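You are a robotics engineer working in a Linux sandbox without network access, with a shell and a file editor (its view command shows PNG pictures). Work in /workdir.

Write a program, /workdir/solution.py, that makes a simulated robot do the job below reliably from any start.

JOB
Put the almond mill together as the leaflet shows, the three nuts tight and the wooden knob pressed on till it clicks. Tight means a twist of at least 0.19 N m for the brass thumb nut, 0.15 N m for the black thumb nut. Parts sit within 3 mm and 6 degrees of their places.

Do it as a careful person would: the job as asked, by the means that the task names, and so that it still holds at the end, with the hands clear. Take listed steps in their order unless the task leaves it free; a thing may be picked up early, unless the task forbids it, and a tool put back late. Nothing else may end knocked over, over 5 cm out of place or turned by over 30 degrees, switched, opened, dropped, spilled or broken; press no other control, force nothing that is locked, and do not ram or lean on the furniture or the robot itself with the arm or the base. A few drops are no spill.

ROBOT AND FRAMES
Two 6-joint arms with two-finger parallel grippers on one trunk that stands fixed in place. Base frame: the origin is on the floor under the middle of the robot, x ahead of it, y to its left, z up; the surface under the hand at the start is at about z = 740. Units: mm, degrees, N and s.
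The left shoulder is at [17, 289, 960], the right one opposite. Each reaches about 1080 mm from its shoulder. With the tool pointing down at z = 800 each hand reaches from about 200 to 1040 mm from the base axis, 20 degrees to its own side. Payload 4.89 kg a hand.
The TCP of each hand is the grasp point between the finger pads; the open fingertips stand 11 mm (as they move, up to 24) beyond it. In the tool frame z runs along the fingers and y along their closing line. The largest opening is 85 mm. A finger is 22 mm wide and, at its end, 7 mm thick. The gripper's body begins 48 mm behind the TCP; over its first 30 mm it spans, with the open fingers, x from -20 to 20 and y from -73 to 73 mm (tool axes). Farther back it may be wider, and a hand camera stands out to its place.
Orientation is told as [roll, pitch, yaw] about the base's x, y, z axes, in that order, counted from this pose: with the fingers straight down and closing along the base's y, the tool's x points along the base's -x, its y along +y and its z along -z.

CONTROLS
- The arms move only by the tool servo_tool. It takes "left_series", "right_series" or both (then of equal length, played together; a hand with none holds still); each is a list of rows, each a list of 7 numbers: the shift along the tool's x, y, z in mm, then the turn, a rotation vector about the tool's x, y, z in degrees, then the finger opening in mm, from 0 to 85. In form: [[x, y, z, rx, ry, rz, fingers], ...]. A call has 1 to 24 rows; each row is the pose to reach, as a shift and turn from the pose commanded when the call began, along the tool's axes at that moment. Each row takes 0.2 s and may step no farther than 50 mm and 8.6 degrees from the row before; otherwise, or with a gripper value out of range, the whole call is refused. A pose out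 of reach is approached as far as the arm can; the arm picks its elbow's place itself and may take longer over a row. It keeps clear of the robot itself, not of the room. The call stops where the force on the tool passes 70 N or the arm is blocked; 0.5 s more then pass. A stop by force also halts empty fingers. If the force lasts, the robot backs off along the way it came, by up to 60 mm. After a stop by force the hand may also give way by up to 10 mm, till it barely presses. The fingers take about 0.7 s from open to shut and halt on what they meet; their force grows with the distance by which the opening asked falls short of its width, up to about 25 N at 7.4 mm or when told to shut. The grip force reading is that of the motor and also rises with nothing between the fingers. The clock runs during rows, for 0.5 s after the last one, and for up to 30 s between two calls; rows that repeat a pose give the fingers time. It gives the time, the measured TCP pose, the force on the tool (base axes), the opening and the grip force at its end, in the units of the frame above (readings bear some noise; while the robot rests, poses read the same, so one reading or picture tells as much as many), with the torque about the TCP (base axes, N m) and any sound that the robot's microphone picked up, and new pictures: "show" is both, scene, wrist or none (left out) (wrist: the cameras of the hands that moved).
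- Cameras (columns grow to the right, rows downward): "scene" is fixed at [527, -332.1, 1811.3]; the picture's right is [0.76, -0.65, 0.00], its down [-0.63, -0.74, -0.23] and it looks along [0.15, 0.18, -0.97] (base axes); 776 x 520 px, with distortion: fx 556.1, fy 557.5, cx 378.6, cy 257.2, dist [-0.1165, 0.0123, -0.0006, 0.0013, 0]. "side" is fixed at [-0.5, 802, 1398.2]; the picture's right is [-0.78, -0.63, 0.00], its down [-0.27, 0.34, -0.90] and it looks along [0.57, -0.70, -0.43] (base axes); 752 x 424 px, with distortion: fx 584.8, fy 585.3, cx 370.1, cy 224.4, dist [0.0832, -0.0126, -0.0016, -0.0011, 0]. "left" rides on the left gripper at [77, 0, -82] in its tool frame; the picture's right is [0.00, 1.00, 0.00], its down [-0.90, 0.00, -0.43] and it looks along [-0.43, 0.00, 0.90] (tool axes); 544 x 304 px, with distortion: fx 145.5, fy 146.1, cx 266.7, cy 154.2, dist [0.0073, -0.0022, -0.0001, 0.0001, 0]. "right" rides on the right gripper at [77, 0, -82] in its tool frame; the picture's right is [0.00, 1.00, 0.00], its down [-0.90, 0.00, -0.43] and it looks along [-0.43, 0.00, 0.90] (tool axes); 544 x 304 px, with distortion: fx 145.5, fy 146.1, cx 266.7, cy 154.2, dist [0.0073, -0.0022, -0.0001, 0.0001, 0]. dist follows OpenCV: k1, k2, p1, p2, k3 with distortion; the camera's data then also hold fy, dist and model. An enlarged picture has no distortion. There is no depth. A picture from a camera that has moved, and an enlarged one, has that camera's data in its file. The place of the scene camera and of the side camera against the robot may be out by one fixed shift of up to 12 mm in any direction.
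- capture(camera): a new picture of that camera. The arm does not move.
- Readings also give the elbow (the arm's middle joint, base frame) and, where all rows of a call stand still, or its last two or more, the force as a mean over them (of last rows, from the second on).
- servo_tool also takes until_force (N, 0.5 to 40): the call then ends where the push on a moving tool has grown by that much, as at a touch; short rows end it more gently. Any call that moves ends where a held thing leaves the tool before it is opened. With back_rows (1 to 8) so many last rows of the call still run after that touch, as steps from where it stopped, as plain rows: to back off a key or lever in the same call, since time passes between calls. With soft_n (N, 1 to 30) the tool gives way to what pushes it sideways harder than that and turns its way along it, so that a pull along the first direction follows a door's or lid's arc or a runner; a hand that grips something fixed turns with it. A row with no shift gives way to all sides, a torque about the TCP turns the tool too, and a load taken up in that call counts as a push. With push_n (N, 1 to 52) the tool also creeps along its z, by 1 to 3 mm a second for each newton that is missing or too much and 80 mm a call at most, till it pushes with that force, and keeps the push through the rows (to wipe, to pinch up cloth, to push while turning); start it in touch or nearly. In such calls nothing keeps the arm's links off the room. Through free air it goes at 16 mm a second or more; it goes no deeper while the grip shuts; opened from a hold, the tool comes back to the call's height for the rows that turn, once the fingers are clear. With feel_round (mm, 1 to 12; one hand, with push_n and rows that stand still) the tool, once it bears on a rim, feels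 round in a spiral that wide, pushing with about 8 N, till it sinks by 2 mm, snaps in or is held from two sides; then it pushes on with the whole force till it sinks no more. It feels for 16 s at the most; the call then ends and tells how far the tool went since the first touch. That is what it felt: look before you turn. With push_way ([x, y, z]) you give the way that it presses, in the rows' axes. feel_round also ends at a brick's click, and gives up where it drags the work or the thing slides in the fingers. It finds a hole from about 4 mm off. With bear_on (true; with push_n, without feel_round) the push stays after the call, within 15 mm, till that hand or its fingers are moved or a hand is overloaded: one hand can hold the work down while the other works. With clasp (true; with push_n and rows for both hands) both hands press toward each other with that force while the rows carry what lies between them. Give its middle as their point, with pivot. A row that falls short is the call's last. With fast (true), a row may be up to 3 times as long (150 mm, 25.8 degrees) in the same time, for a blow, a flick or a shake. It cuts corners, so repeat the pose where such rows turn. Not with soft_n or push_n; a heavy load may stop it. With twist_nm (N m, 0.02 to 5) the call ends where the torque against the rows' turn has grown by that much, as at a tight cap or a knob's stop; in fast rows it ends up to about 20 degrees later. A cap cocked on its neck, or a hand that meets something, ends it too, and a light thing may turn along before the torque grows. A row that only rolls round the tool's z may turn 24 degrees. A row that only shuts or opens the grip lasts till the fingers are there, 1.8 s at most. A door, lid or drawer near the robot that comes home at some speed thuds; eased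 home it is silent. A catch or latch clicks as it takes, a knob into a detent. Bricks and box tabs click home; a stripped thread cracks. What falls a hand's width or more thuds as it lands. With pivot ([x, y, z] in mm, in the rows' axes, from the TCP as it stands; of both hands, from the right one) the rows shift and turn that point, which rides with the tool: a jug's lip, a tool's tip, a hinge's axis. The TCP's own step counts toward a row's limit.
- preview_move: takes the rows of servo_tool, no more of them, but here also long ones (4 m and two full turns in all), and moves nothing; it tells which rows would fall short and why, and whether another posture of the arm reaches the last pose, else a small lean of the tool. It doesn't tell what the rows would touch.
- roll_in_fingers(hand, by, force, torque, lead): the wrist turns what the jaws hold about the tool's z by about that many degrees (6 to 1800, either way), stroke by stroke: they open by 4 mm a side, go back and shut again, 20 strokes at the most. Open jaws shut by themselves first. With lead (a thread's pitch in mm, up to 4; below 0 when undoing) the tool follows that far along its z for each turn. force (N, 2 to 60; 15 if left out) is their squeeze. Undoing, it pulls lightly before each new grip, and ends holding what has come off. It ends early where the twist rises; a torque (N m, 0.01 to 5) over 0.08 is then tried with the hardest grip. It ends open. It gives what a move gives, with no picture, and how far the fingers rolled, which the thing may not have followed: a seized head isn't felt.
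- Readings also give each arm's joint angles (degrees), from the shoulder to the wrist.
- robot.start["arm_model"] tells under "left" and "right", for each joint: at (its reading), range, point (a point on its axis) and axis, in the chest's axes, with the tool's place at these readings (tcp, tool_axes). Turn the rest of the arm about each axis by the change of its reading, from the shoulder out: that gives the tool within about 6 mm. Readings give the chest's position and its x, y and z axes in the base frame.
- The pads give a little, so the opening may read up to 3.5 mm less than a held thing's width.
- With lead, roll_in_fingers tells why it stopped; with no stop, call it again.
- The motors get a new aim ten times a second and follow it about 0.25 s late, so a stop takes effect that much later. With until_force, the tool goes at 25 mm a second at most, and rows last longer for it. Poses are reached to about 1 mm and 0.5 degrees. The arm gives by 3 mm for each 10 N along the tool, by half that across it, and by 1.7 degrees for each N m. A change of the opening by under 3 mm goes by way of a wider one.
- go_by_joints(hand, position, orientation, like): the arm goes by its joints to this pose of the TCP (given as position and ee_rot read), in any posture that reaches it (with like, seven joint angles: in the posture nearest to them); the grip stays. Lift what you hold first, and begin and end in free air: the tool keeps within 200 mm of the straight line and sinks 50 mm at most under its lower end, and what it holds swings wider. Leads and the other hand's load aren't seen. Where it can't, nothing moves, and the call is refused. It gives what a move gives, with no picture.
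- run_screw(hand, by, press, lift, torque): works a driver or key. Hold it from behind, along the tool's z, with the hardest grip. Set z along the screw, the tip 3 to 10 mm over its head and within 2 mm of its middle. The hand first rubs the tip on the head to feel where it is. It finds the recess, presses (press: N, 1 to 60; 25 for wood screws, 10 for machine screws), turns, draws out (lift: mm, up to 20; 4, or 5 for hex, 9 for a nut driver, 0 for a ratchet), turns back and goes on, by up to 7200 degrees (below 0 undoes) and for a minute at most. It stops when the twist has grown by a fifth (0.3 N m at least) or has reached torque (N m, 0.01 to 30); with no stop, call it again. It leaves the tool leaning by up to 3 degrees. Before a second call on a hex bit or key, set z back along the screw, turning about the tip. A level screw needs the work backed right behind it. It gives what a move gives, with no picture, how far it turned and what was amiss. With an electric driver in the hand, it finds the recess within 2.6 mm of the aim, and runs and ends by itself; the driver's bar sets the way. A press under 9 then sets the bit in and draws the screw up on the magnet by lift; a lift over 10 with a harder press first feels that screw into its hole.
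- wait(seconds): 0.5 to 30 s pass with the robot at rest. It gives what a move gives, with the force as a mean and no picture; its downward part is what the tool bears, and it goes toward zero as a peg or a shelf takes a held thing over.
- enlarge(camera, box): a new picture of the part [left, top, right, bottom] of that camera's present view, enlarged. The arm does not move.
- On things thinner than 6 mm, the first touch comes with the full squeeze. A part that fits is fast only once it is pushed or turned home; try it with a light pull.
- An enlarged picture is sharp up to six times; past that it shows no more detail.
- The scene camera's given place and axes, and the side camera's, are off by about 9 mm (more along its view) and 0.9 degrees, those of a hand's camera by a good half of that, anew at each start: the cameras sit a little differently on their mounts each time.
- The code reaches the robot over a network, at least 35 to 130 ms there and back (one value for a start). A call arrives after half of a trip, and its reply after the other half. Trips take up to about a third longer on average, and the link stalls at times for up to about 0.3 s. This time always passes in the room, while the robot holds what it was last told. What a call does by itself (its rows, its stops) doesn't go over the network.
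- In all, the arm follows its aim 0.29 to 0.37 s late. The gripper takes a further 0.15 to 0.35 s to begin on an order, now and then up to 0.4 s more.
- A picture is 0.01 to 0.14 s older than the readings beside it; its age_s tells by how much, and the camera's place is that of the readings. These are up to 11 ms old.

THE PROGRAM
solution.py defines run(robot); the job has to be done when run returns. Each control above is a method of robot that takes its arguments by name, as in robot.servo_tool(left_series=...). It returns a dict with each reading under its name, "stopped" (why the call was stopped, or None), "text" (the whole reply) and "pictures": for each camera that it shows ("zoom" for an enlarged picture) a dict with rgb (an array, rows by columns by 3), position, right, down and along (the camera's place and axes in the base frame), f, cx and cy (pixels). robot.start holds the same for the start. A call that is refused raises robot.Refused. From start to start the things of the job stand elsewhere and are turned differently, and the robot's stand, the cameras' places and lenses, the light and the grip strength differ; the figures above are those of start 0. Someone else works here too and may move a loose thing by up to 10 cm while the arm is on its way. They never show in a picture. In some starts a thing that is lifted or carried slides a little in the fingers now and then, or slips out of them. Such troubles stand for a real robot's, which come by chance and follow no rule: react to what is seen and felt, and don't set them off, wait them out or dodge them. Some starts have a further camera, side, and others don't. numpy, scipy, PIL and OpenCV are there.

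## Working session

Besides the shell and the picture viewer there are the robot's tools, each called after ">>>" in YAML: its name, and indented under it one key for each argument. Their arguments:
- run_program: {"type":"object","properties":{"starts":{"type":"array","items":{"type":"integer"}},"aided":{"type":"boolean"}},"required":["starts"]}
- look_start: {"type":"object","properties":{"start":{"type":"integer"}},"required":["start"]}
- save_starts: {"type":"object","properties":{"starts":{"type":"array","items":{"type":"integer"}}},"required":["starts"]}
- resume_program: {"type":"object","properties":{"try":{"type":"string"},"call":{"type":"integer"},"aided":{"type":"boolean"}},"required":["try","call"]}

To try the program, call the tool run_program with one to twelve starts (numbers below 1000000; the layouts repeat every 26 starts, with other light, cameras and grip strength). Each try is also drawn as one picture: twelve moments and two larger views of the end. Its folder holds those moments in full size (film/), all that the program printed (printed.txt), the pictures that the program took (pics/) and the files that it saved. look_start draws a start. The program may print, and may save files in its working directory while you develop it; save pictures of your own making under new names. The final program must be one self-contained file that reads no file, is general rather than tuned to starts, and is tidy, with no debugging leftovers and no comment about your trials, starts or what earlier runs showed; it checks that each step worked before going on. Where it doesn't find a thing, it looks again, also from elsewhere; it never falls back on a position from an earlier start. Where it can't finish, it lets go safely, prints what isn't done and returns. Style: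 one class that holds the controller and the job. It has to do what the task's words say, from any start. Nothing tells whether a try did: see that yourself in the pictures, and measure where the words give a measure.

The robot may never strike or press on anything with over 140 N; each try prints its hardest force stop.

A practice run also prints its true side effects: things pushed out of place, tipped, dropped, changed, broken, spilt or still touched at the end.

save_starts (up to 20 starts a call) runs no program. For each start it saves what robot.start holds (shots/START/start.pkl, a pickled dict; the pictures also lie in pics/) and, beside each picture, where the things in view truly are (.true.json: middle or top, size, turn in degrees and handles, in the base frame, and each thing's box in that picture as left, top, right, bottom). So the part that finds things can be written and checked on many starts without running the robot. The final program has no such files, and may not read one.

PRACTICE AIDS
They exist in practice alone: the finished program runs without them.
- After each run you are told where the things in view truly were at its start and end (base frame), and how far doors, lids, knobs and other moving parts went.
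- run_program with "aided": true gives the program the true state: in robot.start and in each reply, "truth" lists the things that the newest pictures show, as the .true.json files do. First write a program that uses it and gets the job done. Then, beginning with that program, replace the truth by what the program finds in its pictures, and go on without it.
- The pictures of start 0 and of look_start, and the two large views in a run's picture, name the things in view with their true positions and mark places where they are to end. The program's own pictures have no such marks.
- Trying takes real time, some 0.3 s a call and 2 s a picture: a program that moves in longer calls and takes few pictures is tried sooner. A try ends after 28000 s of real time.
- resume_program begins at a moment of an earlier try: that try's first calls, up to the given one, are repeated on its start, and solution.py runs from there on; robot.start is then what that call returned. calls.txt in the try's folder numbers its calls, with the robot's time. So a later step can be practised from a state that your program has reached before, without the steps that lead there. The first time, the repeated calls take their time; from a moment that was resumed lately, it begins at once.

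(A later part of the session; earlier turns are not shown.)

```bash
cd /workdir/dev; cat src/e_ctrl.py
```

```text
# ---------------------------------------------------------------- the job

ROW_SHIFT, ROW_TURN, ROW_ROLL, ROWS_A_CALL = 45.0, 8.0, 23.5, 20
TABLE_HEIGHT = 740.0
MOST_TILT, LEVEL_TILT = 61.0, 76.0
UP = np.array([0.0, 0.0, 1.0])
PITCH, STROKE = 1.0, 320.0
BRASS_TORQUE, BLACK_TORQUE = 0.19, 0.15
TILE = 0.357
KNURL_BLUR, RIB_BLUR = 2.6, 2.0
LOOKOUTS = [(620, -220), (420, -330), (420, 130), (880, -420), (850, 220), (620, 130)]
ATTEMPTS = 6


class Trouble(Exception):
    """A step did not go as it should."""


def make_thing(kind, at, margin=3.0):
    """Something in the room. `seat` is its pose on the mill body and `stage` the step that put it there,
    `held` its pose in a hand, and `sighted` its pose by the scene camera. It is `rough` until it is looked at
    closely, and `cramped` if only a makeshift grip can get it away from where it lies. `tried` lists the poses
    from which it had to be set aside."""
    return Rec(kind=kind, pose=at, margin=margin, seat=None, stage=None, held=None, gripped=None, sighted=None,
               rough=True, cramped=False, tried=[])


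def among(thing, things):
    return any(thing is t for t in things)


def fixture(solids, at, margin):
    return make_thing(Rec(name="fixture", form=shape(solids, grain=500)), at, margin)


def slimness(solid):
    """The further margin without which a thin pin could pass unseen between the points that cover a hand."""
    return max(0.0, 5.7 - max(solid.hi[:2] - solid.lo[:2]) / 2)


def skew_of(kind, grip):
    """By how much the pads turn a long part as they shut on it in this grip."""
    return 0.0 if kind.grip_x is None else wrap(bearing(grip[:3, 1]) - 90, 180)


def handle(thing):
    """Where the pads take a thing as it lies: the hopper by its neck if its rim is on the bench."""
    return HOPPER_NECK if thing.kind is HOPPER and thing.pose[2, 2] < -0.9 else thing.kind


def way_up(tool):
    """The step that raises the tool by 1 mm without shifting it along its closing line."""
    way = UP - tool[2, 1] * tool[:3, 1]
    return way / way[2]


def release_opening(width):
    return min(FULL_OPENING, width + 6.5)


def unlike(kind, a, b):
    """By how many degrees two poses of a part differ, a round part's turn about its axis aside."""
    return length(untwist(inv(a) @ b)[3:5 if kind.turns is None else 6])


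def surer(fit, others, lead, least):
    """The fit, unless one of the others has the least support and explains lead times as many edges of the picture."""
    def explained(f):
        return (f.support - 0.3) * f.count

    best = max(others, key=explained)
    return best if best.support > least and explained(best) > max(15, lead * explained(fit)) else fit


def crowding(gaps):
    """What it costs to come this near to things; infinite where they would be touched."""
    return np.inf if gaps.min() < 0 else np.sum(np.clip(1 - gaps / 12, 0, 1) ** 2)


def cheapest(choices, cost, complaint):
    least, choice = min(((cost(c), c) for c in choices), key=lambda pair: pair[0], default=(np.inf, None))
    if least == np.inf:
        raise Trouble(complaint)
    return choice


class MillJob:
    """Controls both arms and does the leaflet's steps."""

    def __init__(self, robot):
        self.robot = robot
        self.readings = dict(robot.start)
        self.lens = {name: Rec(f=p["f"], centre=np.array([p["cx"], p["cy"]]), size=np.array(p["rgb"].shape[1::-1]))
                     for name, p in robot.start["pictures"].items()}
        self.base = {hand: np.add(robot.start["chest position"], robot.start["arm_model"][hand]["point"][0])
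                     for hand in SIDES}
        self.opening = dict.fromkeys(SIDES, FULL_OPENING)
        self.mount = dict.fromkeys(SIDES, CAMERA_MOUNT)
        self.load = dict.fromkeys(SIDES)
        self.free_force = dict.fromkeys(SIDES)
        self.exits = {hand: [] for hand in SIDES}
        self.calibrated = []
        self.heard = ""
        self.table = fixture([box(-500, 2500, -2000, 2000, -500, 0)], shift(z=TABLE_HEIGHT), 0.3)
        self.front_edge = None
        self.room, self.strangers, self.foreign, self.things = [], [], [], []
        self.scene_errors, self.misses, self.hints = [], [], []
        self.body = None
        self.stage = 0
        self.placing, self.track = [], []

    # ------------------------------------------------------------ readings and plain moves

    def call(self, control, **arguments):
        reply = getattr(self.robot, control)(**arguments)
        self.readings.update(reply)
        self.heard += reply["text"].partition("heard")[2].partition("\n")[0]
        for hand, thing in self.load.items():
            if thing:
                thing.pose = self.tool(hand) @ thing.held
        return reply

    def tool(self, hand):
        roll, pitch, yaw = self.readings[hand + "_ee_rot"]
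        return pose(self.readings[hand + "_position"], yaw, pitch, roll) @ DOWN

    def width(self, hand):
        return self.readings[hand + "_width"]

    def force(self, hand):
        return np.array(self.readings[hand + "_contact_force"], float)

    def table_height(self):
        return self.table.pose[2, 3]

    def posture(self, hand, tools):
        return arm_posture(SIDES[hand], self.base[hand], np.array(tools))

    def play(self, hand, poses, **options):
        """Moves the tool through the poses, a row each, and returns the last reply."""
        for first in range(0, len(poses), ROWS_A_CALL):
            part_way = poses[first:first + ROWS_A_CALL]
            rows = [[*untwist(inv(self.tool(hand)) @ p).tolist(), self.opening[hand]] for p in part_way]
            reply = self.call("servo_tool", **{hand + "_series": rows}, **options)
            self.check_load(hand)
            if reply["stopped"] or options:
                break
            if length(untwist(inv(self.tool(hand)) @ part_way[-1])) > 12:
                raise Trouble(f"the {hand} arm fell short")
        if reply["stopped"] and not options:
            raise Trouble(f"the {hand} arm was stopped: {reply['stopped']}")
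        return reply

    def check_load(self, hand):
        thing = self.load[hand]
        if thing and self.width(hand) < 0.45 * thing.gripped:
            self.load[hand] = thing.held = None
            self.things = [t for t in self.things if t is not thing or t.seat is not None]
            self.exits[hand] = self.exits[hand] or [self.tool(hand)[:3, 3] + 40 * UP]
            raise Trouble(f"the {thing.kind.name} left the fingers")

    def between(self, hand, corners, step=ROW_SHIFT):
        """Poses along straight lines through the corners, spinning the way that the last joint allows."""
        arm = self.posture(hand, corners)
        states = []
        for corner, about in zip(corners, arm.heading + arm.roll):
            z = corner[:3, 2]
            lean = unit(np.cross([0, 0, -1], z)) * np.degrees(np.arccos(np.clip(-z[2], -1, 1)))
            turn = bearing((inv(twist([0, 0, 0, *lean])) @ corner @ DOWN)[:3, 0])
            states.append(np.r_[corner[:3, 3], lean, about + wrap(turn - about)])
        poses = []
        for a, b in zip(states, states[1:]):
            d = b - a
            n = int(max(length(d[:3]) / step, (length(d[3:6]) + abs(d[6])) / ROW_TURN)) + 1
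            poses += [twist(s) @ spin(s[6]) @ DOWN for s in a + np.arange(1, n + 1)[:, None] / n * d]
        return poses

    def line(self, hand, goal, step=ROW_SHIFT, **options):
        return self.play(hand, self.between(hand, [self.tool(hand), goal], step), **options)

    def touch(self, hand, goal, force=5.0, step=10.0):
        """Goes straight toward the goal and tells whether something was met on the way."""
        return bool(self.line(hand, goal, step, until_force=force)["stopped"])

    def roll(self, hand, angle, feed=0.0, step=ROW_ROLL, **options):
        """Turns the tool about its own axis, moving it along that by feed mm."""
        n = int(abs(angle) / step) + 1
        rows = [[0, 0, float(feed * k / n), 0, 0, float(angle * k / n), self.opening[hand]] for k in range(1, n + 1)]
        return self.call("servo_tool", **{hand + "_series": rows}, **options)

    def set_fingers(self, hand, opening):
        self.opening[hand] = float(opening)
        self.call("servo_tool", **{hand + "_series": [[0, 0, 0, 0, 0, 0, float(opening)]]})

    # ------------------------------------------------------------ keeping clear

    def gaps(self, hand, tools, opening, load=None, ignore=(), beside=None, care=1.0):
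        """The room left to each solid nearby and to the joints' ends, over all these tool poses.

        `beside` is the other hand's pose. Left out, that hand counts as parked unless it holds something.
        """
        tools = np.array(tools)
        arm = self.posture(hand, tools)
        if arm.room.min() < 0:
            return arm.room
        own = gripper(round(opening)).skin
        if load:
            own = np.vstack([own, apply(load.held, load.kind.form.skin)])
        points = np.vstack([apply(tools, own).reshape(-1, 3), arm.balls.reshape(-1, 3)])
        radii = np.r_[np.zeros(len(tools) * len(own)), np.tile(arm.radii, len(tools))]
        other = self.other(hand)
        if beside is None:
            beside = self.tool(other) if self.load[other] else self.rest(other)
        other_arm = self.posture(other, [beside])
        found = [*arm.room, np.min(cdist(points[-radii.nonzero()[0].size:], other_arm.balls[0])
                                   - radii[radii > 0, None] - other_arm.radii) - 10]
        other_hand = make_thing(Rec(form=gripper(round(self.width(other)))), beside, 1.0)
        lo, hi = (points - radii[:, None]).min(0), (points + radii[:, None]).max(0)
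        for thing in [self.table, other_hand, *self.room, *self.strangers, *self.things]:
            form = thing.kind.form
            middle = apply(thing.pose, form.middle)
            reach = form.radius + thing.margin + 20
            if thing is load or among(thing, ignore) or length(np.clip(middle, lo, hi) - middle) > reach:
                continue
            near = cdist(middle[None], points)[0] - radii < reach
            if near.any():
                local = apply(inv(thing.pose), points[near])
                hollow = np.max([-gap(hole, local) for hole in form.holes[:1]], axis=0, initial=-np.inf)
                found += [np.min(np.maximum(gap(solid, local), hollow) - radii[near]) - care * thing.margin - slimness(solid)
                          for solid in form.solids]
        return np.array(found)

    @staticmethod
    def other(hand):
        return "left" if hand == "right" else "right"

    def travel(self, hand, goal, opening=None):
        """Goes to the goal by the lowest and shortest of some ways that keeps clear of everything."""
        start, load = self.tool(hand), self.load[hand]
        openings = {self.width(hand), self.width(hand) if opening is None else opening}

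        def room(poses):
            return min(self.gaps(hand, poses, w, load, beside=self.tool(self.other(hand))).min() for w in openings)

        def on_the_way(share, height, pull):
            corner = (start if share < 0.5 else goal).copy()
            corner[:3, 3] += (share - round(share)) * (goal - start)[:3, 3]
            corner[2, 3] = height
            corner[:2, 3] += np.multiply(pull, [np.clip((corner[0, 3] - 400) / 300, pull[0] > 0, 1), SIDES[hand]])
            return corner

        top = max(start[2, 3], goal[2, 3])
        ways = [[start, goal]]
        detours = product([(50, 90), (-100, 130), (0, 200)], (0, 90, 200), [0])
        for pull, rise, inset in [*sorted(product([(0, 0), (-160, 0)], (0, 40, 90, 160, 240), (0.25, 0)),
                                          key=lambda way: way[1]), *detours]:
            ways.append([start, on_the_way(inset, top + rise, pull), on_the_way(1 - inset, top + rise, pull), goal])
        ways += [[start, raised(start, rise), self.rest(hand), raised(goal, rise), goal] for rise in (150, 60, 0)]
        at_ends = min(room([start]), room([goal]))
        best = None, min(0.0, at_ends - 0.5)
        for way in ways:
            left = room(self.between(hand, way, 18.0))
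            if left > best[1]:
                best = way, left
            if left > min(14.0, at_ends - 1):
                break
        if best[0] is None:
            raise Trouble(f"no clear way for the {hand} arm")
        if opening is not None:
            self.opening[hand] = float(opening)
        self.exits[hand] = []
        self.play(hand, self.between(hand, best[0]))
        self.exits[hand] = [self.tool(hand)[:3, 3]]

    @staticmethod
    def rest(hand):
        return pointing((270, 290 * SIDES[hand], 1060), 0)

    def park(self, hand):
        """Moves an empty hand out of the way."""
        if not self.load[hand] and length((self.tool(hand) - self.rest(hand))[:3, 3]) > 20:
            self.travel(hand, self.rest(hand))

    # ------------------------------------------------------------ close looks

    def look(self, hand, points, margin, finest=np.inf):
        """An enlarged view from the hand's camera of these points and margin mm round them, in finest pixels a mm at most."""
        lens, camera = self.lens[hand], self.tool(hand) @ self.mount[hand]
        seen = apply(inv(camera), points)
        pixels, distance = project(lens, seen), max(seen[:, 2].mean(), 30)
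        lo, hi = pixels.min(0), pixels.max(0)
        share = np.clip(np.max((hi - lo + 2 * margin * lens.f / distance) / lens.size), 1 / 6, 1)
        half = share * lens.size / 2
        middle = np.clip((lo + hi) / 2, half, lens.size - half)
        picture = self.call("enlarge", camera=hand, box=[*(middle - half).tolist(), *(middle + half).tolist()])["pictures"]["zoom"]
        view = make_view(shrunk(picture, min(1.0, finest * distance / picture["f"])), camera)
        view.covers = [(gripper(round(self.width(h))), self.tool(h), 1.5) for h in SIDES]
        return view

    def look_at(self, hand, thing, margin, finest=np.inf):
        return self.look(hand, apply(thing.pose, thing.kind.form.skin), margin, finest)

    def edges(self, view, thing, at):
        covers = [(t.kind.form, t.pose, 0.6) for t in self.things if t is not thing]
        return edges_seen(view, thing.kind, at, covers)

    def fit_on_level(self, view, thing, reach, turn, at=None):
        """Where the thing is in the view, within reach mm and turn degrees of where it was thought to be."""
        at = thing.pose if at is None else at
        turn_step, step = np.degrees(1.0 / thing.kind.form.radius), max(1.0, reach / 16)
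        turns = [turned(thing.kind, at, angle) for angle in span(turn, turn_step * step)]
        at = search(view, self.edges(view, thing, at), turns, level_shifts(reach, step), step)[0]
        turns = [turned(thing.kind, at, angle) for angle in span(min(turn, 4 * turn_step), 0.6 * turn_step)]
        return match(view, self.edges(view, thing, at), turns, level_shifts(3, 0.6), 0.6, on_plane, [2, 2, 0.15, 3])

    def mill_edges(self, view):
< truncated lines 317-386 >
..., kind.grip_x is not None
        places, arounds = [(kind.grip_x or 0, 0)], range(0, 360, 180 if long else 15)
        if thing.cramped and long:
            places += [(kind.form.middle[0] + k * (kind.form.hi - kind.form.lo)[0], 0) for k in span(0.15, 0.075)]
            arounds = lattice(arounds, span(30 * (kind.width < 40), 15)).sum(1)
        if thing.cramped and kind is DRAWER:
            places += [(x, -13) for x, _ in places]
        if thing.cramped and kind is SPINDLE:
            places += [(0, lower) for lower in (13, 26, 39, 52)]
        shifts = lattice(span(10, 1), [0], np.arange(-24, 16, 0.5))
        corners = shifts[:, None] + [[-11, 0, tip], [11, 0, tip]]
        found = []
        for (x, lower), around, tilt in product(places, arounds, range(-165, 181, 15)):
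            band = np.array([[x, 0, z - lower] for z in np.linspace(*zone.band, 9)])
            grip = pointing(band.mean(0), around, tilt) @ shift(z=-tip)
            tool = thing.pose @ grip
            rides_up = long and around % 180 and abs(tilt) % 150 == 15
            if tool[2, 2] > -np.cos(np.radians(MOST_TILT)) or abs(tool[2, 1]) > 0.14 + 0.5 * thing.cramped or rides_up:
                continue
            on_pad = apply(inv(grip), band) - shifts[:, None]
            inset = np.minimum(11 - abs(on_pad[..., 0]), np.minimum(tip - on_pad[..., 2], on_pad[..., 2] - tip + 37))
            cover = np.clip(inset + 0.5, 0, 3.5).mean(1) / 3.5 - 0.004 * length(shifts)
            cover[apply(tool, corners)[..., 2].min(1) < lowest(kind, thing.pose) + 1.3] = 0
            if abs(tilt) <= 90:
                cover[apply(grip, corners)[..., 2].min(1) < zone.floor - lower] = 0
            if cover.max() > 0.15:
                makeshift = thing.cramped * (abs(x - kind.form.middle[0]) / 30 + abs(skew_of(kind, grip)) / 10
                                             + 4 * abs(tool[2, 1]) + abs(lower) / 30)
                found.append(Rec(at=grip @ shift(*shifts[cover.argmax()]),
                                 cost=np.degrees(np.arccos(min(-tool[2, 2], 1))) / 18 + 1 - cover.max() + makeshift))
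        return sorted(found, key=lambda g: g.cost)

    def hover_height(self, thing, tool):
        """How far to raise the tool from its grip for the fingers to be well above the thing."""
        top = apply(thing.pose, thing.kind.form.skin)[:, 2].max()
        return top + 30 - apply(tool, gripper(round(handle(thing).width)).skin)[:, 2].min()

    @staticmethod
    def open_for(thing, grip):
        """The opening with which the fingers come down round the thing."""
        play = (5 if thing.cramped else 12) + 0.9 * abs(skew_of(thing.kind, grip))
        return min(FULL_OPENING, handle(thing).width + play)

    def pick_cost(self, hand, thing, grip, ignore=()):
        tool = thing.pose @ grip
        if self.posture(hand, [tool]).room.min() < 0:
            return np.inf
        stroke = [shift(*h * way_up(tool)) @ tool for h in np.linspace(0, self.hover_height(thing, tool), 3)]
        return crowding(self.gaps(hand, stroke, self.open_for(thing, grip), ignore=ignore, care=0.4 if thing.cramped else 1))

    def picking(self, thing, ignore=()):
        """The cost of some way to take the thing, infinite if there is none."""
        costs = (self.pick_cost(hand, thing, grip.at, ignore) for grip, hand in product(self.grips(thing), SIDES))
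        return next((cost for cost in costs if cost < np.inf), np.inf)

    def plan(self, thing, goals, place_cost, hands=SIDES):
        """The best hand, grip and goal among those with which the thing can be both taken and placed."""
        best, known = Rec(cost=np.inf), {}
        for grip, hand in product(self.grips(thing), hands):
            if grip.cost + 2.5 > best.cost:
                break
            rolls = self.posture(hand, [self.tool(hand), thing.pose @ grip.at, *(g @ grip.at for g in goals)]).roll
            taking = grip.cost + self.pick_cost(hand, thing, grip.at) + abs(rolls[1] - rolls[0]) / 300
            taking += length(thing.pose[:2, 3] - self.tool(hand)[:2, 3]) / 1500
            for goal, roll in zip(goals, rolls[2:]) if taking < best.cost else ():
                key = hand, *np.rint((goal @ grip.at)[:3] * [20, 20, 20, 0.5]).ravel()
                if key not in known:
                    known[key] = place_cost(hand, goal, grip.at)
                cost = taking + known[key] + abs(roll - rolls[1]) / 300
                if cost < best.cost:
                    best = Rec(cost=cost, hand=hand, grip=grip.at, goal=goal)
        return best if best.cost < np.inf else None

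    def lowering_cost(self, thing, lift, upright=False):
        """A place_cost for bringing the thing straight down from lift mm above its goal."""
        def cost(hand, goal, grip):
            tool, on_end = goal @ grip, thing.kind is SPINDLE or thing.kind is CRANK and 0 < goal[2, 2] < 0.55
            most_tilt = 3 if upright else LEVEL_TILT if on_end else MOST_TILT
            if tool[2, 2] > -np.cos(np.radians(most_tilt)) or self.posture(hand, [tool]).room.min() < 0:
                return np.inf
            stroke = [raised(tool, h) for h in np.linspace(0, lift, int(lift / 30) + 2)]
            return crowding(self.gaps(hand, stroke, release_opening(thing.kind.width), ignore=[thing]))
        return cost

    def take(self, thing, plan):
        """Looks at the thing from just above, grips it and lifts it. False if it lies otherwise than planned for."""
        hand, kind, width = plan.hand, thing.kind, handle(thing).width
        self.park(self.other(hand))
        planned = thing.pose @ plan.grip
        back = self.hover_height(thing, planned) * way_up(planned)
        self.travel(hand, shift(*back) @ planned, self.open_for(thing, plan.grip))
        self.find_loose(hand, thing)
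        moved = abs(untwist(inv(planned) @ thing.pose @ plan.grip)).max()
        if moved > 9 or self.pick_cost(hand, thing, plan.grip) == np.inf:
            return False
        tool, pivot = thing.pose @ plan.grip, shift(apply(plan.grip, [0, 0, finger_tip(width)])[0])
        thing.pose = thing.pose @ pivot @ spin(skew_of(kind, plan.grip)) @ inv(pivot)
        self.close_on(hand, thing, tool, back, width)
        return self.lift(hand)

    def lift(self, hand):
        """Lifts what the fingers have shut on. If they only slide up along it, they let it go again: then False."""
        thing, tool = self.load[hand], self.tool(hand)
        ground = lowest(thing.kind, thing.pose)
        self.line(hand, raised(tool, 35), 15)
        self.exits[hand] = []
        self.check_hold(hand)
        rise = lowest(thing.kind, thing.pose) - ground
        if rise < 13:
            self.touch(hand, tool, 4, 3)
            self.let_go(hand, 50)
            thing.pose, thing.rough = raised(thing.pose, ground - lowest(thing.kind, thing.pose)), True
        elif rise < 26:
            self.line(hand, raised(self.tool(hand), 35 - rise))
        return rise >= 13

    def close_on(self, hand, thing, tool, back, width):
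        """Comes up to the tool pose from back, and shuts the fingers on the thing where it is this wide."""
        opening = self.opening[hand]
        self.line(hand, shift(*back - 25 * unit(back)) @ tool)
        met = self.touch(hand, tool, 8) or (self.tool(hand) - tool)[2, 3] > 1 and self.touch(hand, tool, 8)
        if not met:
            self.set_fingers(hand, 0)
        if met or not -4.5 < self.width(hand) - width < 2.5:
            self.set_fingers(hand, opening)
            self.line(hand, shift(*back) @ tool)
            raise Trouble(f"the fingers did not get hold of the {thing.kind.name}")
        off = untwist(inv(self.tool(hand)) @ tool) * [1, 0, 1, 0, 1, 0]
        thing.held, thing.gripped, self.load[hand] = twist(off) @ inv(tool) @ thing.pose, width, thing

    def find_loose(self, hand, thing):
        """Looks closely at where a loose part lies, and which way round."""
        kind, reach = thing.kind, 17 if thing.rough else 12
        view = self.look_at(hand, thing, reach + 2, RIB_BLUR if kind is CONE else KNURL_BLUR)
        fit = self.fit_on_level(view, thing, reach, 0 if looks_round(kind, thing.pose) else 8)
        if fit.support < (0.92 if thing.rough else 0.65):
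            guesses = self.guess_rests(view, thing, max(reach, 0.4 * kind.form.radius))
            others = [self.fit_on_level(view, thing, 2, 0 if looks_round(kind, at) else 8, at) for at in guesses]
            fit = surer(fit, others, 1.08, 0.55)
            if leans(kind, fit.pose):
                fit = surer(fit, self.fit_leaning(view, thing, [fit.pose, *guesses]), 1.0, 0.5)
            elif fit.support < 0.65:
                fit = surer(fit, self.fit_leaning(view, thing, [fit.pose, *guesses]), 1.4, 0.68)
        if kind.leanings:
            end_for_end = turned(kind, fit.pose, 180)
            fit = surer(fit, [self.fit_on_level(view, thing, 0.5 * kind.form.radius, 6, end_for_end)], 1.08, 0.55)
        if fit.support < 0.5:
            if thing.sighted is not None:
                self.misses.append((kind, thing.sighted[:3, 3]))
            raise Trouble(f"the {kind.name} is not where it was")
        self.confirm(thing, fit.pose)

    def guess_rests(self, view, thing, reach):
        """The likeliest poses for each way in which the part could lie near where it was thought to be."""
        kind, guesses = thing.kind, []
        spot = [*apply(thing.pose, kind.form.middle)[:2], lowest(kind, thing.pose)]
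        for rest in kind.rests + kind.leanings * leans(kind, thing.pose):
            turns = span(0 if looks_round(kind, rest) else 5, np.degrees(1.5 / kind.form.radius))
            each = [search(view, self.edges(view, thing, at), [turned(kind, at, a) for a in turns], level_shifts(reach, 1.2), 1.2)
                    for at in (lying(kind, rest, spot, yaw) for yaw in headings(kind, rest, 15))]
            guesses += sorted(each, key=lambda guess: -guess[1])[:3]
        return [at for at, _ in sorted(guesses, key=lambda guess: -guess[1])[:12]]

    def fit_leaning(self, view, thing, guesses):
        """Fits of a part that leans on something, found by tipping the guesses further and further."""
        def tipped(at, angle, axis):
            at = turned(kind, at, angle, axis)
            ray = apply(at, kind.form.middle) - view.camera[:3, 3]
            at = shift(*ray * (ground - lowest(kind, at)) / ray[2]) @ at
            return search(view, self.edges(view, thing, at), [at], level_shifts(4 + kind.form.radius / 12, 1.2), 1.2)

        kind, ground = thing.kind, lowest(thing.kind, thing.pose)
        beam = [tipped(at, 0, UP) for at in guesses]
        for angle in (14, 14, 14, 7, 7, 3.5, 2):
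            tried = beam + [tipped(at, a, axis) for at, _ in beam for a in (angle, -angle) for axis in np.eye(3)]
            beam = []
            for at, score in sorted(tried, key=lambda guess: -guess[1]):
                if len(beam) < 5 and all(unlike(kind, at, other) > angle / 2 for other, _ in beam):
                    beam.append((at, score))
        return [refine(view, self.edges(view, thing, at), partial(nudged, at), [2, 2, 1.5, 3, 3, 3], (4, 3, 2.5, 2, 2))
                for at, _ in beam]

    def fit_in_pads(self, hand, view, at, doubt=False):
        """The fit of the load at this pose or, where that is clearly better, slid or tipped a little from it.

        In doubt, a long part's other fit need only be slightly better.
        """
        def in_pads(start, x):
            return tool @ twist([*x[:3], x[5], x[3], 0]) @ inv(tool) @ start @ spin(x[4])

        def slid(turns, sigma):
            tipped = [in_pads(at, [0, 0, 0, *t]) for t in turns]
            shifts = lattice(span(7, 0.7), [0], span(9, 0.7)) @ tool[:3, :3].T
            return match(view, edges, tipped, shifts, 0.7, in_pads, [1.5, 0.2, 1.5, 3, skew, sigma])

        thing, tool = self.load[hand], self.tool(hand)
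        long = thing.kind.grip_x is not None
        edges, skew = self.edges(view, thing, at), 3 if thing.kind.turns == 90 else 1 if long else 0.2
        fit = refine(view, edges, partial(in_pads, at), [1, 0.1, 0.3, 0.7, skew, 0.1])
        wider = slid(lattice(span(14, 2), span(1.5 * long, 1.5), [0]), 0.2)
        if max(fit.support, wider.support) < 0.6:
            askew = slid(lattice(span(10, 2.5), [0], span(8, 2)), 2)
            wider = askew if askew.support > wider.support + 0.15 else wider
        self.log("  hold", thing.kind.name, untwist(inv(tool) @ fit.pose @ inv(thing.held)), round(fit.support, 2), untwist(inv(tool) @ wider.pose @ inv(thing.held)), round(wider.support, 2), self.true_hold(hand))  # DEV
        lead = 0.13 if not long else 0.01 if doubt else 0.06
        return wider if wider.support > max(0.42, fit.support + lead) else fit

    def guess_holds(self, hand, view):
        """The likeliest poses of a load that has slid or swung a long way between the pads."""
        def swung(at, angle):
            return pivot @ pose(pitch=angle) @ inv(pivot) @ at

        thing, tool, guesses = self.load[hand], self.tool(hand), []
        pivot = tool @ shift(z=finger_tip(thing.gripped) - 10)
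        shifts = lattice(span(12, 1.2), [0], span(6, 1.2)) @ tool[:3, :3].T
        for depth, angle in lattice(np.arange(0, min(45, 1.2 * thing.kind.form.radius), 12), span(60, 20)):
            at = swung(shift(*depth * tool[:3, 2]) @ thing.pose, angle)
            turns = [swung(at, a) for a in span(10, np.degrees(1.5 / thing.kind.form.radius))]
            guesses.append(search(view, self.edges(view, thing, at), turns, shifts, 1.2))
        return [at for at, _ in sorted(guesses, key=lambda guess: -guess[1])[:4]]

    def check_hold(self, hand, least=0.3, doubt=False):
        """Looks at how the load sits between the pads, and follows it if it has slid."""
        thing = self.load[hand]
        fit = self.fit_in_pads(hand, self.look_at(hand, thing, 10, KNURL_BLUR), thing.pose, doubt)
        if fit.support < 0.62 or self.width(hand) < thing.gripped - 2.5 and fit.support < 0.75:
            view = self.look_at(hand, thing, 35, KNURL_BLUR)
            near = self.fit_in_pads(hand, view, thing.pose)
            far = surer(near, [self.fit_in_pads(hand, view, at) for at in self.guess_holds(hand, view)], 1.25, 0.55)
            fit = fit if far is near else far
        if length(untwist(inv(self.tool(hand)) @ fit.pose @ inv(thing.held))) > 3: self.say("  slid", thing.kind.name, self.n, untwist(inv(self.tool(hand)) @ fit.pose @ inv(thing.held)), round(fit.support, 2))  # DEV
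        thing.pose, thing.held = fit.pose, inv(self.tool(hand)) @ fit.pose
        if fit.support < least:
            raise Trouble(f"the {thing.kind.name} does not sit well in the fingers")

    def let_go(self, hand, lift):
        thing, self.load[hand] = self.load[hand], None
        thing.held = None
        self.set_fingers(hand, release_opening(thing.gripped))
        if lift:
            self.line(hand, raised(self.tool(hand), lift), 30)
```

```bash
cd /workdir/dev; cat src/f_find.py; sed -n 1,200p src/g_job.py
```

```text
    # ------------------------------------------------------------ finding things

    def chart_bench(self, camera):
        """A map of the bench from the scene camera or a hand's, with the robot's arms struck out."""
        size, views = self.lens[camera].size, []
        eye = self.tool(camera) @ self.mount[camera] if camera in SIDES else None
        for corner in lattice(*(np.linspace(0, side * (1 - TILE), 3) for side in size)):
            reply = self.call("enlarge", camera=camera, box=[*corner.tolist(), *(corner + TILE * size).tolist()])
            views.append(make_view(reply["pictures"]["zoom"], eye))
        chart = make_map(views, self.table_height())
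        mark_wood(chart)
        self.strike_arms(chart, 6)
        return chart

    def strike_arms(self, chart, rim):
        for hand in SIDES:
            strike_out(chart, gripper(round(self.width(hand))), self.tool(hand), rim)
            arm = self.posture(hand, [self.tool(hand)])
            for ball, radius in zip(arm.balls[0], arm.radii):
                if ball[2] + 2 * radius < chart.camera[2, 3]:
                    strike_out(chart, Rec(solids=[cylinder(radius, -radius, radius)]), shift(*ball), rim)

    def missing(self):
        """The kinds of the kit whose place is not known."""
        kinds = list(KIT)
        for thing in self.things:
            kinds.pop([kind is thing.kind for kind in kinds].index(True))
        return kinds

    def on_bench(self, kind):
        return [t for t in self.things if t.kind is kind and t.seat is None]

    def mill(self):
        return [t for t in self.things if t.seat is not None]

    def corrected(self, form, at):
        """A pose by the scene camera, less that camera's error, which changes evenly over the bench."""
        if not self.scene_errors:
            return at
        places, errors = np.array(self.scene_errors).transpose(1, 0, 2)
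        terms = np.c_[np.ones(len(places)), (places - apply(at, form.middle))[:, :2] / 125]
        fit = np.vstack([errors[0], np.zeros((2, 3))])
        for _ in range(6):
            weighed = terms.T / (1 + (length(errors - terms @ fit) / 3) ** 2)
            fit = np.linalg.solve(weighed @ terms + np.diag([0, 1, 1]), weighed @ errors)
        return shift(*-fit[0]) @ at

    def sight(self, thing):
        """Takes the thing's pose as one that the scene camera gave."""
        thing.sighted, thing.pose = thing.pose, self.corrected(thing.kind.form, thing.pose)
        return thing

    def confirm(self, thing, at):
        """Takes a thing's pose from a close look, and learns from it how far off the scene camera is there."""
        if thing.sighted is not None:
            seen, true = (apply(p, thing.kind.form.middle) for p in (thing.sighted, at))
            self.scene_errors.append((seen, (seen - true) * [1, 1, 0]))
        thing.pose, thing.sighted, thing.rough = at, None, False
        for other in [*self.room, *self.strangers, *self.things]:
            if other.sighted is not None:
                other.pose = self.corrected(other.kind.form, other.sighted)

    def survey(self):
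        """Finds the room, the mill and every loose part with the scene camera."""
        for hand in SIDES:
            self.park(hand)
        chart = self.chart_bench("scene")
        if not self.room:
            walls = [fixture([box(0, 500, -2000, 2000, 0, 1500)], wall_pose(chart, heading), 12) for heading in (0, -90)]
            self.room = [self.sight(thing) for thing in [make_thing(LEAFLET, find_leaflet(chart), 10), *walls]]
            self.front_edge = wall_pose(chart, 180)
        for thing in [self.room[0], *self.foreign]:
            strike_out(chart, thing.kind.form, thing.sighted, 8)
        self.things = [t for t in self.mill() if t is self.body or t.stage < self.stage]
        carried = [(t.kind.form, t.seat) for t in self.things if t is not self.body]
        found = find_parts(chart, self.missing() + [BODY] * bool(self.body), carried + self.placing, self.misses)
        self.things += [self.sight(make_thing(s.kind, s.pose)) for s in found if s.kind is not BODY]
        sighted = next((s.pose for s in found if s.kind is BODY), None)
        covers = [(form, sighted @ seat) for form, seat in carried if sighted is not None]
        self.hints = [make_thing(s.kind, s.pose) for s in self.found_on_tops(chart, found, covers)]
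        if sighted is None and self.body:
            for thing in self.mill():
                strike_out(chart, thing.kind.form, thing.pose, 45)
        self.strike_arms(chart, 45)
        self.strangers = self.foreign + [self.sight(fixture([solid], at, 3)) for solid, at in strangers(chart)]
        if len(found) == len(KIT) and not self.foreign:
            self.foreign = [t for t in self.strangers if t.kind.form.hi[2] < 100]
        self.say("survey", [k.name for k in self.missing()], [(t.pose[:2, 3].round(), t.kind.form.hi.round()) for t in self.strangers if t.pose[1, 3] < 330])  # DEV
        self.locate_mill(sighted)

    def found_on_tops(self, chart, known, covers):
        """Sightings of missing parts that lie on the body or the block or lean on it, the surest first."""
        wanted, found = [kind for kind in self.missing() if not among(kind, (BODY, BLOCK))], []
        for (base, top), thing in product(TOPS, known):
            if thing.kind is base and wanted:
                piece = top_of(chart, base, top, thing.pose, covers + [(t.kind.form, t.pose) for t in known if t is not thing])
                found += [grounded(piece, s, base, thing.pose) for s in find_parts(piece, wanted, (), self.misses, LEAST_WORTH / 3)]
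        return sorted(found, key=lambda s: -s.worth)

    def locate_mill(self, sighted):
        """Finds the body exactly, unless the scene camera shows it where it is known to be."""
        if self.body is None:
            self.body = self.search_for(BODY)[0] if sighted is None else make_thing(BODY, sighted)
            self.body.seat, self.body.margin = shift(), 0.7
            self.things = [self.body, *(t for t in self.things if t is not self.body)]
        elif sighted is not None:
            off = untwist(inv(self.body.pose) @ self.corrected(BODY.form, sighted))
            if length(off[:2]) < 4 and abs(wrap(off[5], 180)) < 2.5 and len(self.calibrated) == len(SIDES):
                return
        if sighted is not None:
            self.move_body(self.corrected(BODY.form, sighted))
        self.find_body()
        for hand in SIDES:
            if hand not in self.calibrated:
                self.calibrate(hand)
                self.park(hand)
        if sighted is not None:
            self.body.sighted = sighted
            self.confirm(self.body, self.body.pose)

    def vantage(self, target, heights):
        """A hand, and a pose clear of everything, from which its camera looks down on the target from one of the heights."""
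        def cost(choice):
            hand, tool = choice
            return (crowding(self.gaps(hand, [tool], FULL_OPENING) - 25) + length((tool - self.tool(hand))[:3, 3]) / 200
                    + length((tool @ CAMERA_MOUNT)[:2, 3] - target[:2]) / 50 + tool[2, 3] / 50)

        places = lattice(target[0] - np.array([0, 60, 120, 200, 300]), [target[1], 0.75 * target[1]],
                         self.table_height() + np.array(heights))
        choices = [(hand, pointing(place, yaw)) for hand, place, yaw in product(SIDES, places, (0, 180))]
        return cheapest(choices, cost, "no place to look from")

    def find_body(self):
        """Looks from well above at where the body stands, and which way round."""
        body, rough = self.body, self.body.pose
        hand, tool = self.vantage(rough[:3, 3], [320])
        self.park(self.other(hand))
        self.travel(hand, tool, FULL_OPENING)
        view = self.look_at(hand, body, 50)
        fits = []
        for at in (rough, rough @ spin(180)):
            self.move_body(at)
            fits.append(self.fit_on_level(view, body, 45, 4))
        fit = fits[int(fits[1].support > fits[0].support + 0.04)]
        self.move_body(fit.pose)
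        if fit.support < 0.4:
            raise Trouble("the mill body is not where it was")
        if not self.scene_errors:
            body.sighted = rough
            self.confirm(body, fit.pose)
        if self.calibrated:
            self.travel(hand, raised(tool, -40))
            self.find_mill(hand)
        self.park(hand)

    def inspect(self, thing):
        """Goes to look at a loose part from above. False if no hand can get there."""
        points = apply(thing.pose, thing.kind.form.skin)
        try:
            hand, tool = self.vantage(points.mean(0), points[:, 2].max() - self.table_height() + np.array([90, 140, 200]))
        except Trouble:
            return False
        self.park(self.other(hand))
        self.travel(hand, tool, FULL_OPENING)
        self.find_loose(hand, thing)
        return True

    def look_over(self, point):
        """Brings an empty hand to where its camera sees this point of the mill closely, and returns the hand."""
        def cost(choice):
            hand, turn, tool = choice
            return (crowding(self.gaps(hand, [tool], 40) - 10) + abs(turn) / 90 + length(tool[:3, 3] - point) / 40
                    + length((tool - self.tool(hand))[:3, 3]) / 400)

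        front = bearing(self.body.pose[:3, 1])
        choices = [(hand, turn, pointing(point, front + turn, tilt) @ shift(z=-distance)) for hand in SIDES
                   for turn in (0, 40, -40, 180) for tilt in (0, 20) for distance in (65, 100, 150)]
        hand, _, tool = cheapest(choices, cost, "no place to look at the mill from")
        self.park(self.other(hand))
        self.travel(hand, tool, 40)
        self.find_mill(hand)
        return hand

    def support_needed(self, view, kind, at):
        """The support that a part at this pose needs: well over that of the mill's edges which it would hide."""
        edges = self.mill_edges(view)
        behind = hidden(view, apply(self.body.pose, edges.points), [(kind.form, at, -1.0)])
        edges = Rec(points=edges.points[behind], tangents=edges.tangents[behind])
        bare = refine(view, edges, partial(on_plane, self.body.pose), [0.4, 0.4, 0.1, 0.1])
        return max(bare.support + 0.25, 0.4 if bare.count > 25 else 0.55)

    def fit_on_way(self, view, thing, seat, reach, back):
        """The fit of a part on its seat or, where that is clearly better, up to reach mm before it."""
        def best(depths, play):
            shifts = np.vstack([level_shifts(1.4, 0.7) + d * way for d in span(play, 0.7)])
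            poses = [shift(*depth * way) @ self.body.pose @ seat @ spin(turn) for depth, turn in product(depths, turns)]
            return max((match(view, self.edges(view, thing, at), [at], shifts, 0.7, in_space, [1, 1, 0.5, 3, 3, 4])
                        for at in poses), key=lambda fit: fit.support)

        way, turns = self.body.pose[:3, :3] @ back, range(0, 90, 15 if thing.kind.turns == 90 else 90)
        seated, short = best([0], 0), best(np.arange(5, reach + 5, 10), 5)
        return short if short.support > seated.support + 0.06 else seated

    def left_on_mill(self, kind, seat, reach, back=UP):
        """A part that was lost sight of and has come to rest on its seat or up to reach mm before it, or None."""
        self.placing = [(kind.form, seat)]
        if not among(kind, self.missing()):
            return None
        thing = make_thing(kind, self.body.pose @ seat, 1.0)
        stretch = np.vstack([apply(shift(*d * back) @ seat, kind.form.skin) for d in (0, reach)])
        hand = self.look_over(apply(self.body.pose, (stretch.min(0) + stretch.max(0)) / 2))
        view = self.look(hand, apply(self.body.pose, stretch), 8, 1.3 * KNURL_BLUR)
        fit = self.fit_on_way(view, thing, seat, reach, back)
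        self.say("  left on mill", kind.name, untwist(inv(thing.pose) @ fit.pose), round(fit.support, 2), fit.count, self.support_needed(view, kind, fit.pose))  # DEV
        if fit.support < self.support_needed(view, kind, fit.pose):
            return None
        thing.pose = fit.pose
        self.things.append(thing)
        return thing

    def search_for(self, kind):
        """Looks over the bench with the hands' cameras, from place after place, until a part of this kind shows."""
        self.things += [self.sight(t) for t in self.hints if t.kind is kind][:1]
        self.hints = []
        for place in LOOKOUTS:
            if self.on_bench(kind):
                break
            hand, tool = self.vantage(np.array(place), [360])
            self.park(self.other(hand))
            self.travel(hand, tool, FULL_OPENING)
            chart = self.chart_bench(hand)
            for thing in [self.room[0], *self.things]:
                strike_out(chart, thing.kind.form, thing.pose, 8)
            for thing in self.foreign:
                strike_out(chart, thing.kind.form, thing.pose, 15)
            for sighting in chain(find_parts(chart, self.missing()), self.found_on_tops(chart, list(self.things), [])):
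                self.things.append(make_thing(sighting.kind, sighting.pose))
                middle = apply(sighting.pose, sighting.kind.form.middle)
                self.strangers = [t for t in self.strangers if gap(t.kind.form.solids[0], apply(inv(t.pose), middle)) > 10]
        if not self.on_bench(kind):
            self.foreign = []
            raise Trouble(f"no {kind.name} is in sight")
        return self.on_bench(kind)

    # ------------------------------------------------------------ bringing parts

    def movable(self):
        return [t for t in self.things if t.seat is None and not among(t.kind, (BLOCK, SPINDLE))]

    def blockers(self, cost, keep):
        """As few loose parts as must go for cost(things to ignore) to be finite. None if that would not help."""
        blockers = [t for t in self.movable() if t is not keep]
        if cost(blockers) == np.inf:
            return None
        for thing in sorted(blockers, key=lambda t: -t.kind.form.radius):
            rest = [t for t in blockers if t is not thing]
            blockers = rest if cost(rest) < np.inf else blockers
        return blockers

    def stuck(self, thing):
        """Whether not even a makeshift grip can get at the thing."""
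        thing.cramped = thing.cramped or self.picking(thing) == np.inf
        return self.picking(thing) == np.inf

    def free_up(self, thing):
        """Sets aside the parts that keep the fingers from the thing or, if there are none, the thing itself."""
        if thing.rough and self.picking(thing) == np.inf and self.inspect(thing):
            return
        blockers = self.blockers(partial(self.picking, thing), thing)
        if blockers is None or any(map(self.stuck, blockers)):
            thing.cramped = True
            blockers = self.blockers(partial(self.picking, thing), thing)
        for other in blockers or ():
            self.set_aside(other)
        if thing.cramped or not blockers:
            self.set_aside(thing, looks=1)

    def fetch(self, thing, goals, place_cost, hands=SIDES, lane=None):
        """Takes the thing in a grip that suits one of the goals, making room or setting it down elsewhere if need be.

        lane(things to ignore) is the cost of a way to the goal that loose parts may block.
        """
        for _ in range(12):
            plan = self.plan(thing, goals, place_cost, hands)
            in_the_way = not plan and lane and self.blockers(lane, thing)
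            if in_the_way:
                self.set_aside(in_the_way[0])
            elif not plan:
                self.free_up(thing)
            elif self.take(thing, plan):
                return plan
        raise Trouble(f"no way to take the {thing.kind.name}")

    def room_at(self, points, ignore):
        """How far each point is from the nearest thing."""
        return np.min([gap(solid, apply(inv(thing.pose), points)) for thing in [*self.room, *self.strangers, *self.things]
                       if not among(thing, ignore) for solid in thing.kind.form.solids], axis=0)

    def from_edge(self, points):
        return -apply(inv(self.front_edge), points)[..., 0]

    def free_spots(self, thing):
        """A few places on the bench with room all round, best in the reach of both hands, the best first."""
        spots = lattice(np.arange(380, 860, 25), np.arange(-450, 260, 25), [self.table_height() + 4])
        reserved = [gap(BODY_AND_LANE, apply(inv(at), spots)) for at in [self.body.pose, *self.track]]
        room = np.min([self.room_at(spots, [thing]), self.from_edge(spots) - 30, *reserved], axis=0) - thing.kind.form.radius
        away = length((spots - apply(thing.pose, thing.kind.form.middle))[:, :2])
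        cost = away / 8 + length(spots[:, :2] - [560, -40]) / 8 - np.minimum(room, 80) + 100 * (away < 40)
        for hand in SIDES:
            cost += 60 * (self.posture(hand, [shift(*spot + 70 * UP) @ DOWN for spot in spots]).reach < 3)
        chosen = []
        for k in np.argsort(cost):
            if room[k] > 15 and len(chosen) < 4 and all(length(spots[k] - spot) > 90 for spot in chosen):
                chosen.append(spots[k] - [0, 0, 4])
        return chosen

    @staticmethod
    def resting(kind, rest, spot):
        """For each heading, the poses in which a part can lie on the spot in this way."""
        rolls = range(0, 360, 15 if kind.grip_x is None and not stands(rest) else 360)
        return [[lying(kind, rest, spot, yaw) @ spin(a) for a in rolls] for yaw in range(0, 360, 30)]

    def rightable(self, thing, at):
        """Whether the next grip could stand the thing up if it lay at this pose."""
        there = make_thing(thing.kind, at)
        return any(self.pick_cost(hand, there, grip.at, [thing]) < np.inf
                   for grip, hand in product(self.grips(there), SIDES) if grip.at[2, 2] < -np.cos(np.radians(MOST_TILT)))

    def plan_aside(self, thing):
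        """The plan that brings a part to a free spot upright, else ready to be stood up, else any way round."""
        def fresh(at):
            return stands(at) or all(at[:3, 2] @ old[:3, 2] < 0.8 for old in [*thing.tried, thing.pose])

        def goal_sets():
            for rest, spot in product(kind.rests[:1] + kind.topples, spots):
                yield [at for ways in self.resting(kind, rest, spot) if fresh(ways[0]) for at in ways]
            for choosy, rest, spot in product((True, False), kind.rests[1:], spots):
                yield [at for ways in self.resting(kind, rest, spot)
                       if (self.rightable(thing, ways[0]) if choosy else fresh(ways[0])) for at in ways]

        kind, spots = thing.kind, self.free_spots(thing)
        plans = (self.plan(thing, goals, self.lowering_cost(thing, 50)) for goals in goal_sets() if goals)
        return next(filter(None, plans), None)

    def set_aside(self, thing, looks=4):
        """Moves a part to a free spot, as near to upright as one grip can bring it.

        It stays where it is if this many close looks all find it otherwise than planned for.
        """
        if self.stuck(thing) and thing.rough:
            self.inspect(thing)
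        for _ in range(looks):
            plan = self.plan_aside(thing)
            if plan is None:
                return self.shove(thing)
            if self.take(thing, plan):
                thing.tried.append(thing.pose)
                self.put_down(plan.hand, plan.goal)
                if leans(thing.kind, plan.goal):
                    thing.pose = toppled(thing.kind, plan.goal)
                return

    def shove(self, thing):
        """Pushes a part that no grip can get at out into the open, with the shut fingers."""
        def cost(choice):
            hand, way, turn = choice
            swept, tool = np.vstack([points + k * way for k in (0.25, 0.5, 0.75, 1)]), behind(way, turn)
            if self.room_at(swept, [thing]).min() < min(room - 2.5, 4) or self.from_edge(swept).min() < 30:
                return np.inf
            return (crowding(self.gaps(hand, [raised(tool, h) for h in (0, 30, 60, 100)], 0, care=0.4))
                    + crowding(self.gaps(hand, [shift(*k * way) @ tool for k in span(0.5, 0.25) + 0.5], 0, ignore=[thing], care=0.4))
                    + max(0.0, 45 - self.room_at(points + way, [thing]).min()) / 4 + length(way) / 50)

        def behind(way, turn):
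            back = np.min((points - middle) @ unit(way)) - 18
            return pointing([*(middle + back * unit(way))[:2], points[:, 2].min() + 2.5 + finger_tip(0)], bearing(way) + turn)

        points, middle = apply(thing.pose, thing.kind.form.skin), apply(thing.pose, thing.kind.form.middle)
        room, along = self.room_at(points, [thing]).min(), bearing(thing.pose[:3, 2 * (thing.kind.grip_x is None)])
        ways = [spin(along + a)[:3, 0] * d for a in range(0, 360, 90 if thing.kind.leanings else 45) for d in (60, 110, 170)]
        hand, way, turn = cheapest(product(SIDES, ways, range(0, 360, 90)), cost, f"no way to move the {thing.kind.name}")
        self.park(self.other(hand))
        self.travel(hand, raised(behind(way, turn), 100), 0)
        if self.touch(hand, behind(way, turn), 5) or self.touch(hand, shift(*way) @ self.tool(hand), 6):
            self.exits[hand] = [self.tool(hand)[:3, 3] + 100 * UP]
            raise Trouble(f"the {thing.kind.name} does not slide")
        self.line(hand, shift(*-8 * unit(way)) @ self.tool(hand))
        self.line(hand, raised(self.tool(hand), 100))
        self.exits[hand] = []
        thing.pose, thing.cramped, thing.rough = shift(*way - 8 * unit(way)) @ thing.pose, False, True

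    def put_back(self, hand):
        """Sets what the hand holds down on a free spot, aslant if the grip allows nothing better."""
        def cost(goal):
            askew = abs(self.holding(hand, goal)[2, 1])
            return lowering(hand, goal, inv(thing.held)) + length(untwist(inv(thing.pose) @ goal)[3:]) / 60 + 5 * askew

        thing = self.load[hand]
        lowering = self.lowering_cost(thing, 50)
        for rest, spot in product(thing.kind.rests + thing.kind.leanings, self.free_spots(thing)):
            goal = min(chain(*self.resting(thing.kind, rest, spot)), key=cost)
            if cost(goal) < np.inf:
                return self.put_down(hand, goal)
        raise Trouble(f"no place to set the {thing.kind.name} down")

    def holding(self, hand, at):
        """The tool pose that holds the load at this pose."""
        return at @ inv(self.load[hand].held)

    def put_down(self, hand, goal):
        self.travel(hand, self.holding(hand, raised(goal, 45)))
        self.check_hold(hand, least=0)
        if not self.touch(hand, self.holding(hand, raised(goal, 8)), 6):
            self.touch(hand, self.holding(hand, raised(goal, -2)), 4, 3)
        thing = self.load[hand]
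        self.let_go(hand, 50)
        thing.pose, thing.cramped, thing.rough = goal, False, True

    def loose(self, kind):
        """The loose part of this kind that is easiest to bring to the body."""
        found = self.on_bench(kind) or self.search_for(kind)
        return min(found, key=lambda t: (len(found) > 1 and self.picking(t) == np.inf,
                                         length((t.pose - self.body.pose)[:3, 3]) - 1000 * t.pose[2, 2]))

    def built(self, kind):
        return next(t for t in self.things if t.kind is kind and t.seat is not None)

    def hold_over(self, hand, seat, lift):
        """Carries the load to lift mm over its seat and takes fresh bearings there."""
        self.travel(hand, self.holding(hand, raised(self.body.pose @ seat, lift)))
        self.find_mill(hand)
        self.check_hold(hand)
        self.tare(hand)

    def bring(self, kind, seat, lift, upright=False):
        """Fetches a part and holds it over its seat. Returns the hand and the seat, turned as it suits."""
        thing = self.loose(kind)
        rolled = kind is SPINDLE and not stands(thing.pose)
        goals = [self.body.pose @ seat @ spin(a) for a in range(0, 360, 15 if rolled else kind.turns or 15)]
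        plan = self.fetch(thing, goals, self.lowering_cost(thing, lift, upright))
        seat = inv(self.body.pose) @ plan.goal
        self.hold_over(plan.hand, seat, lift)
        return plan.hand, seat
```

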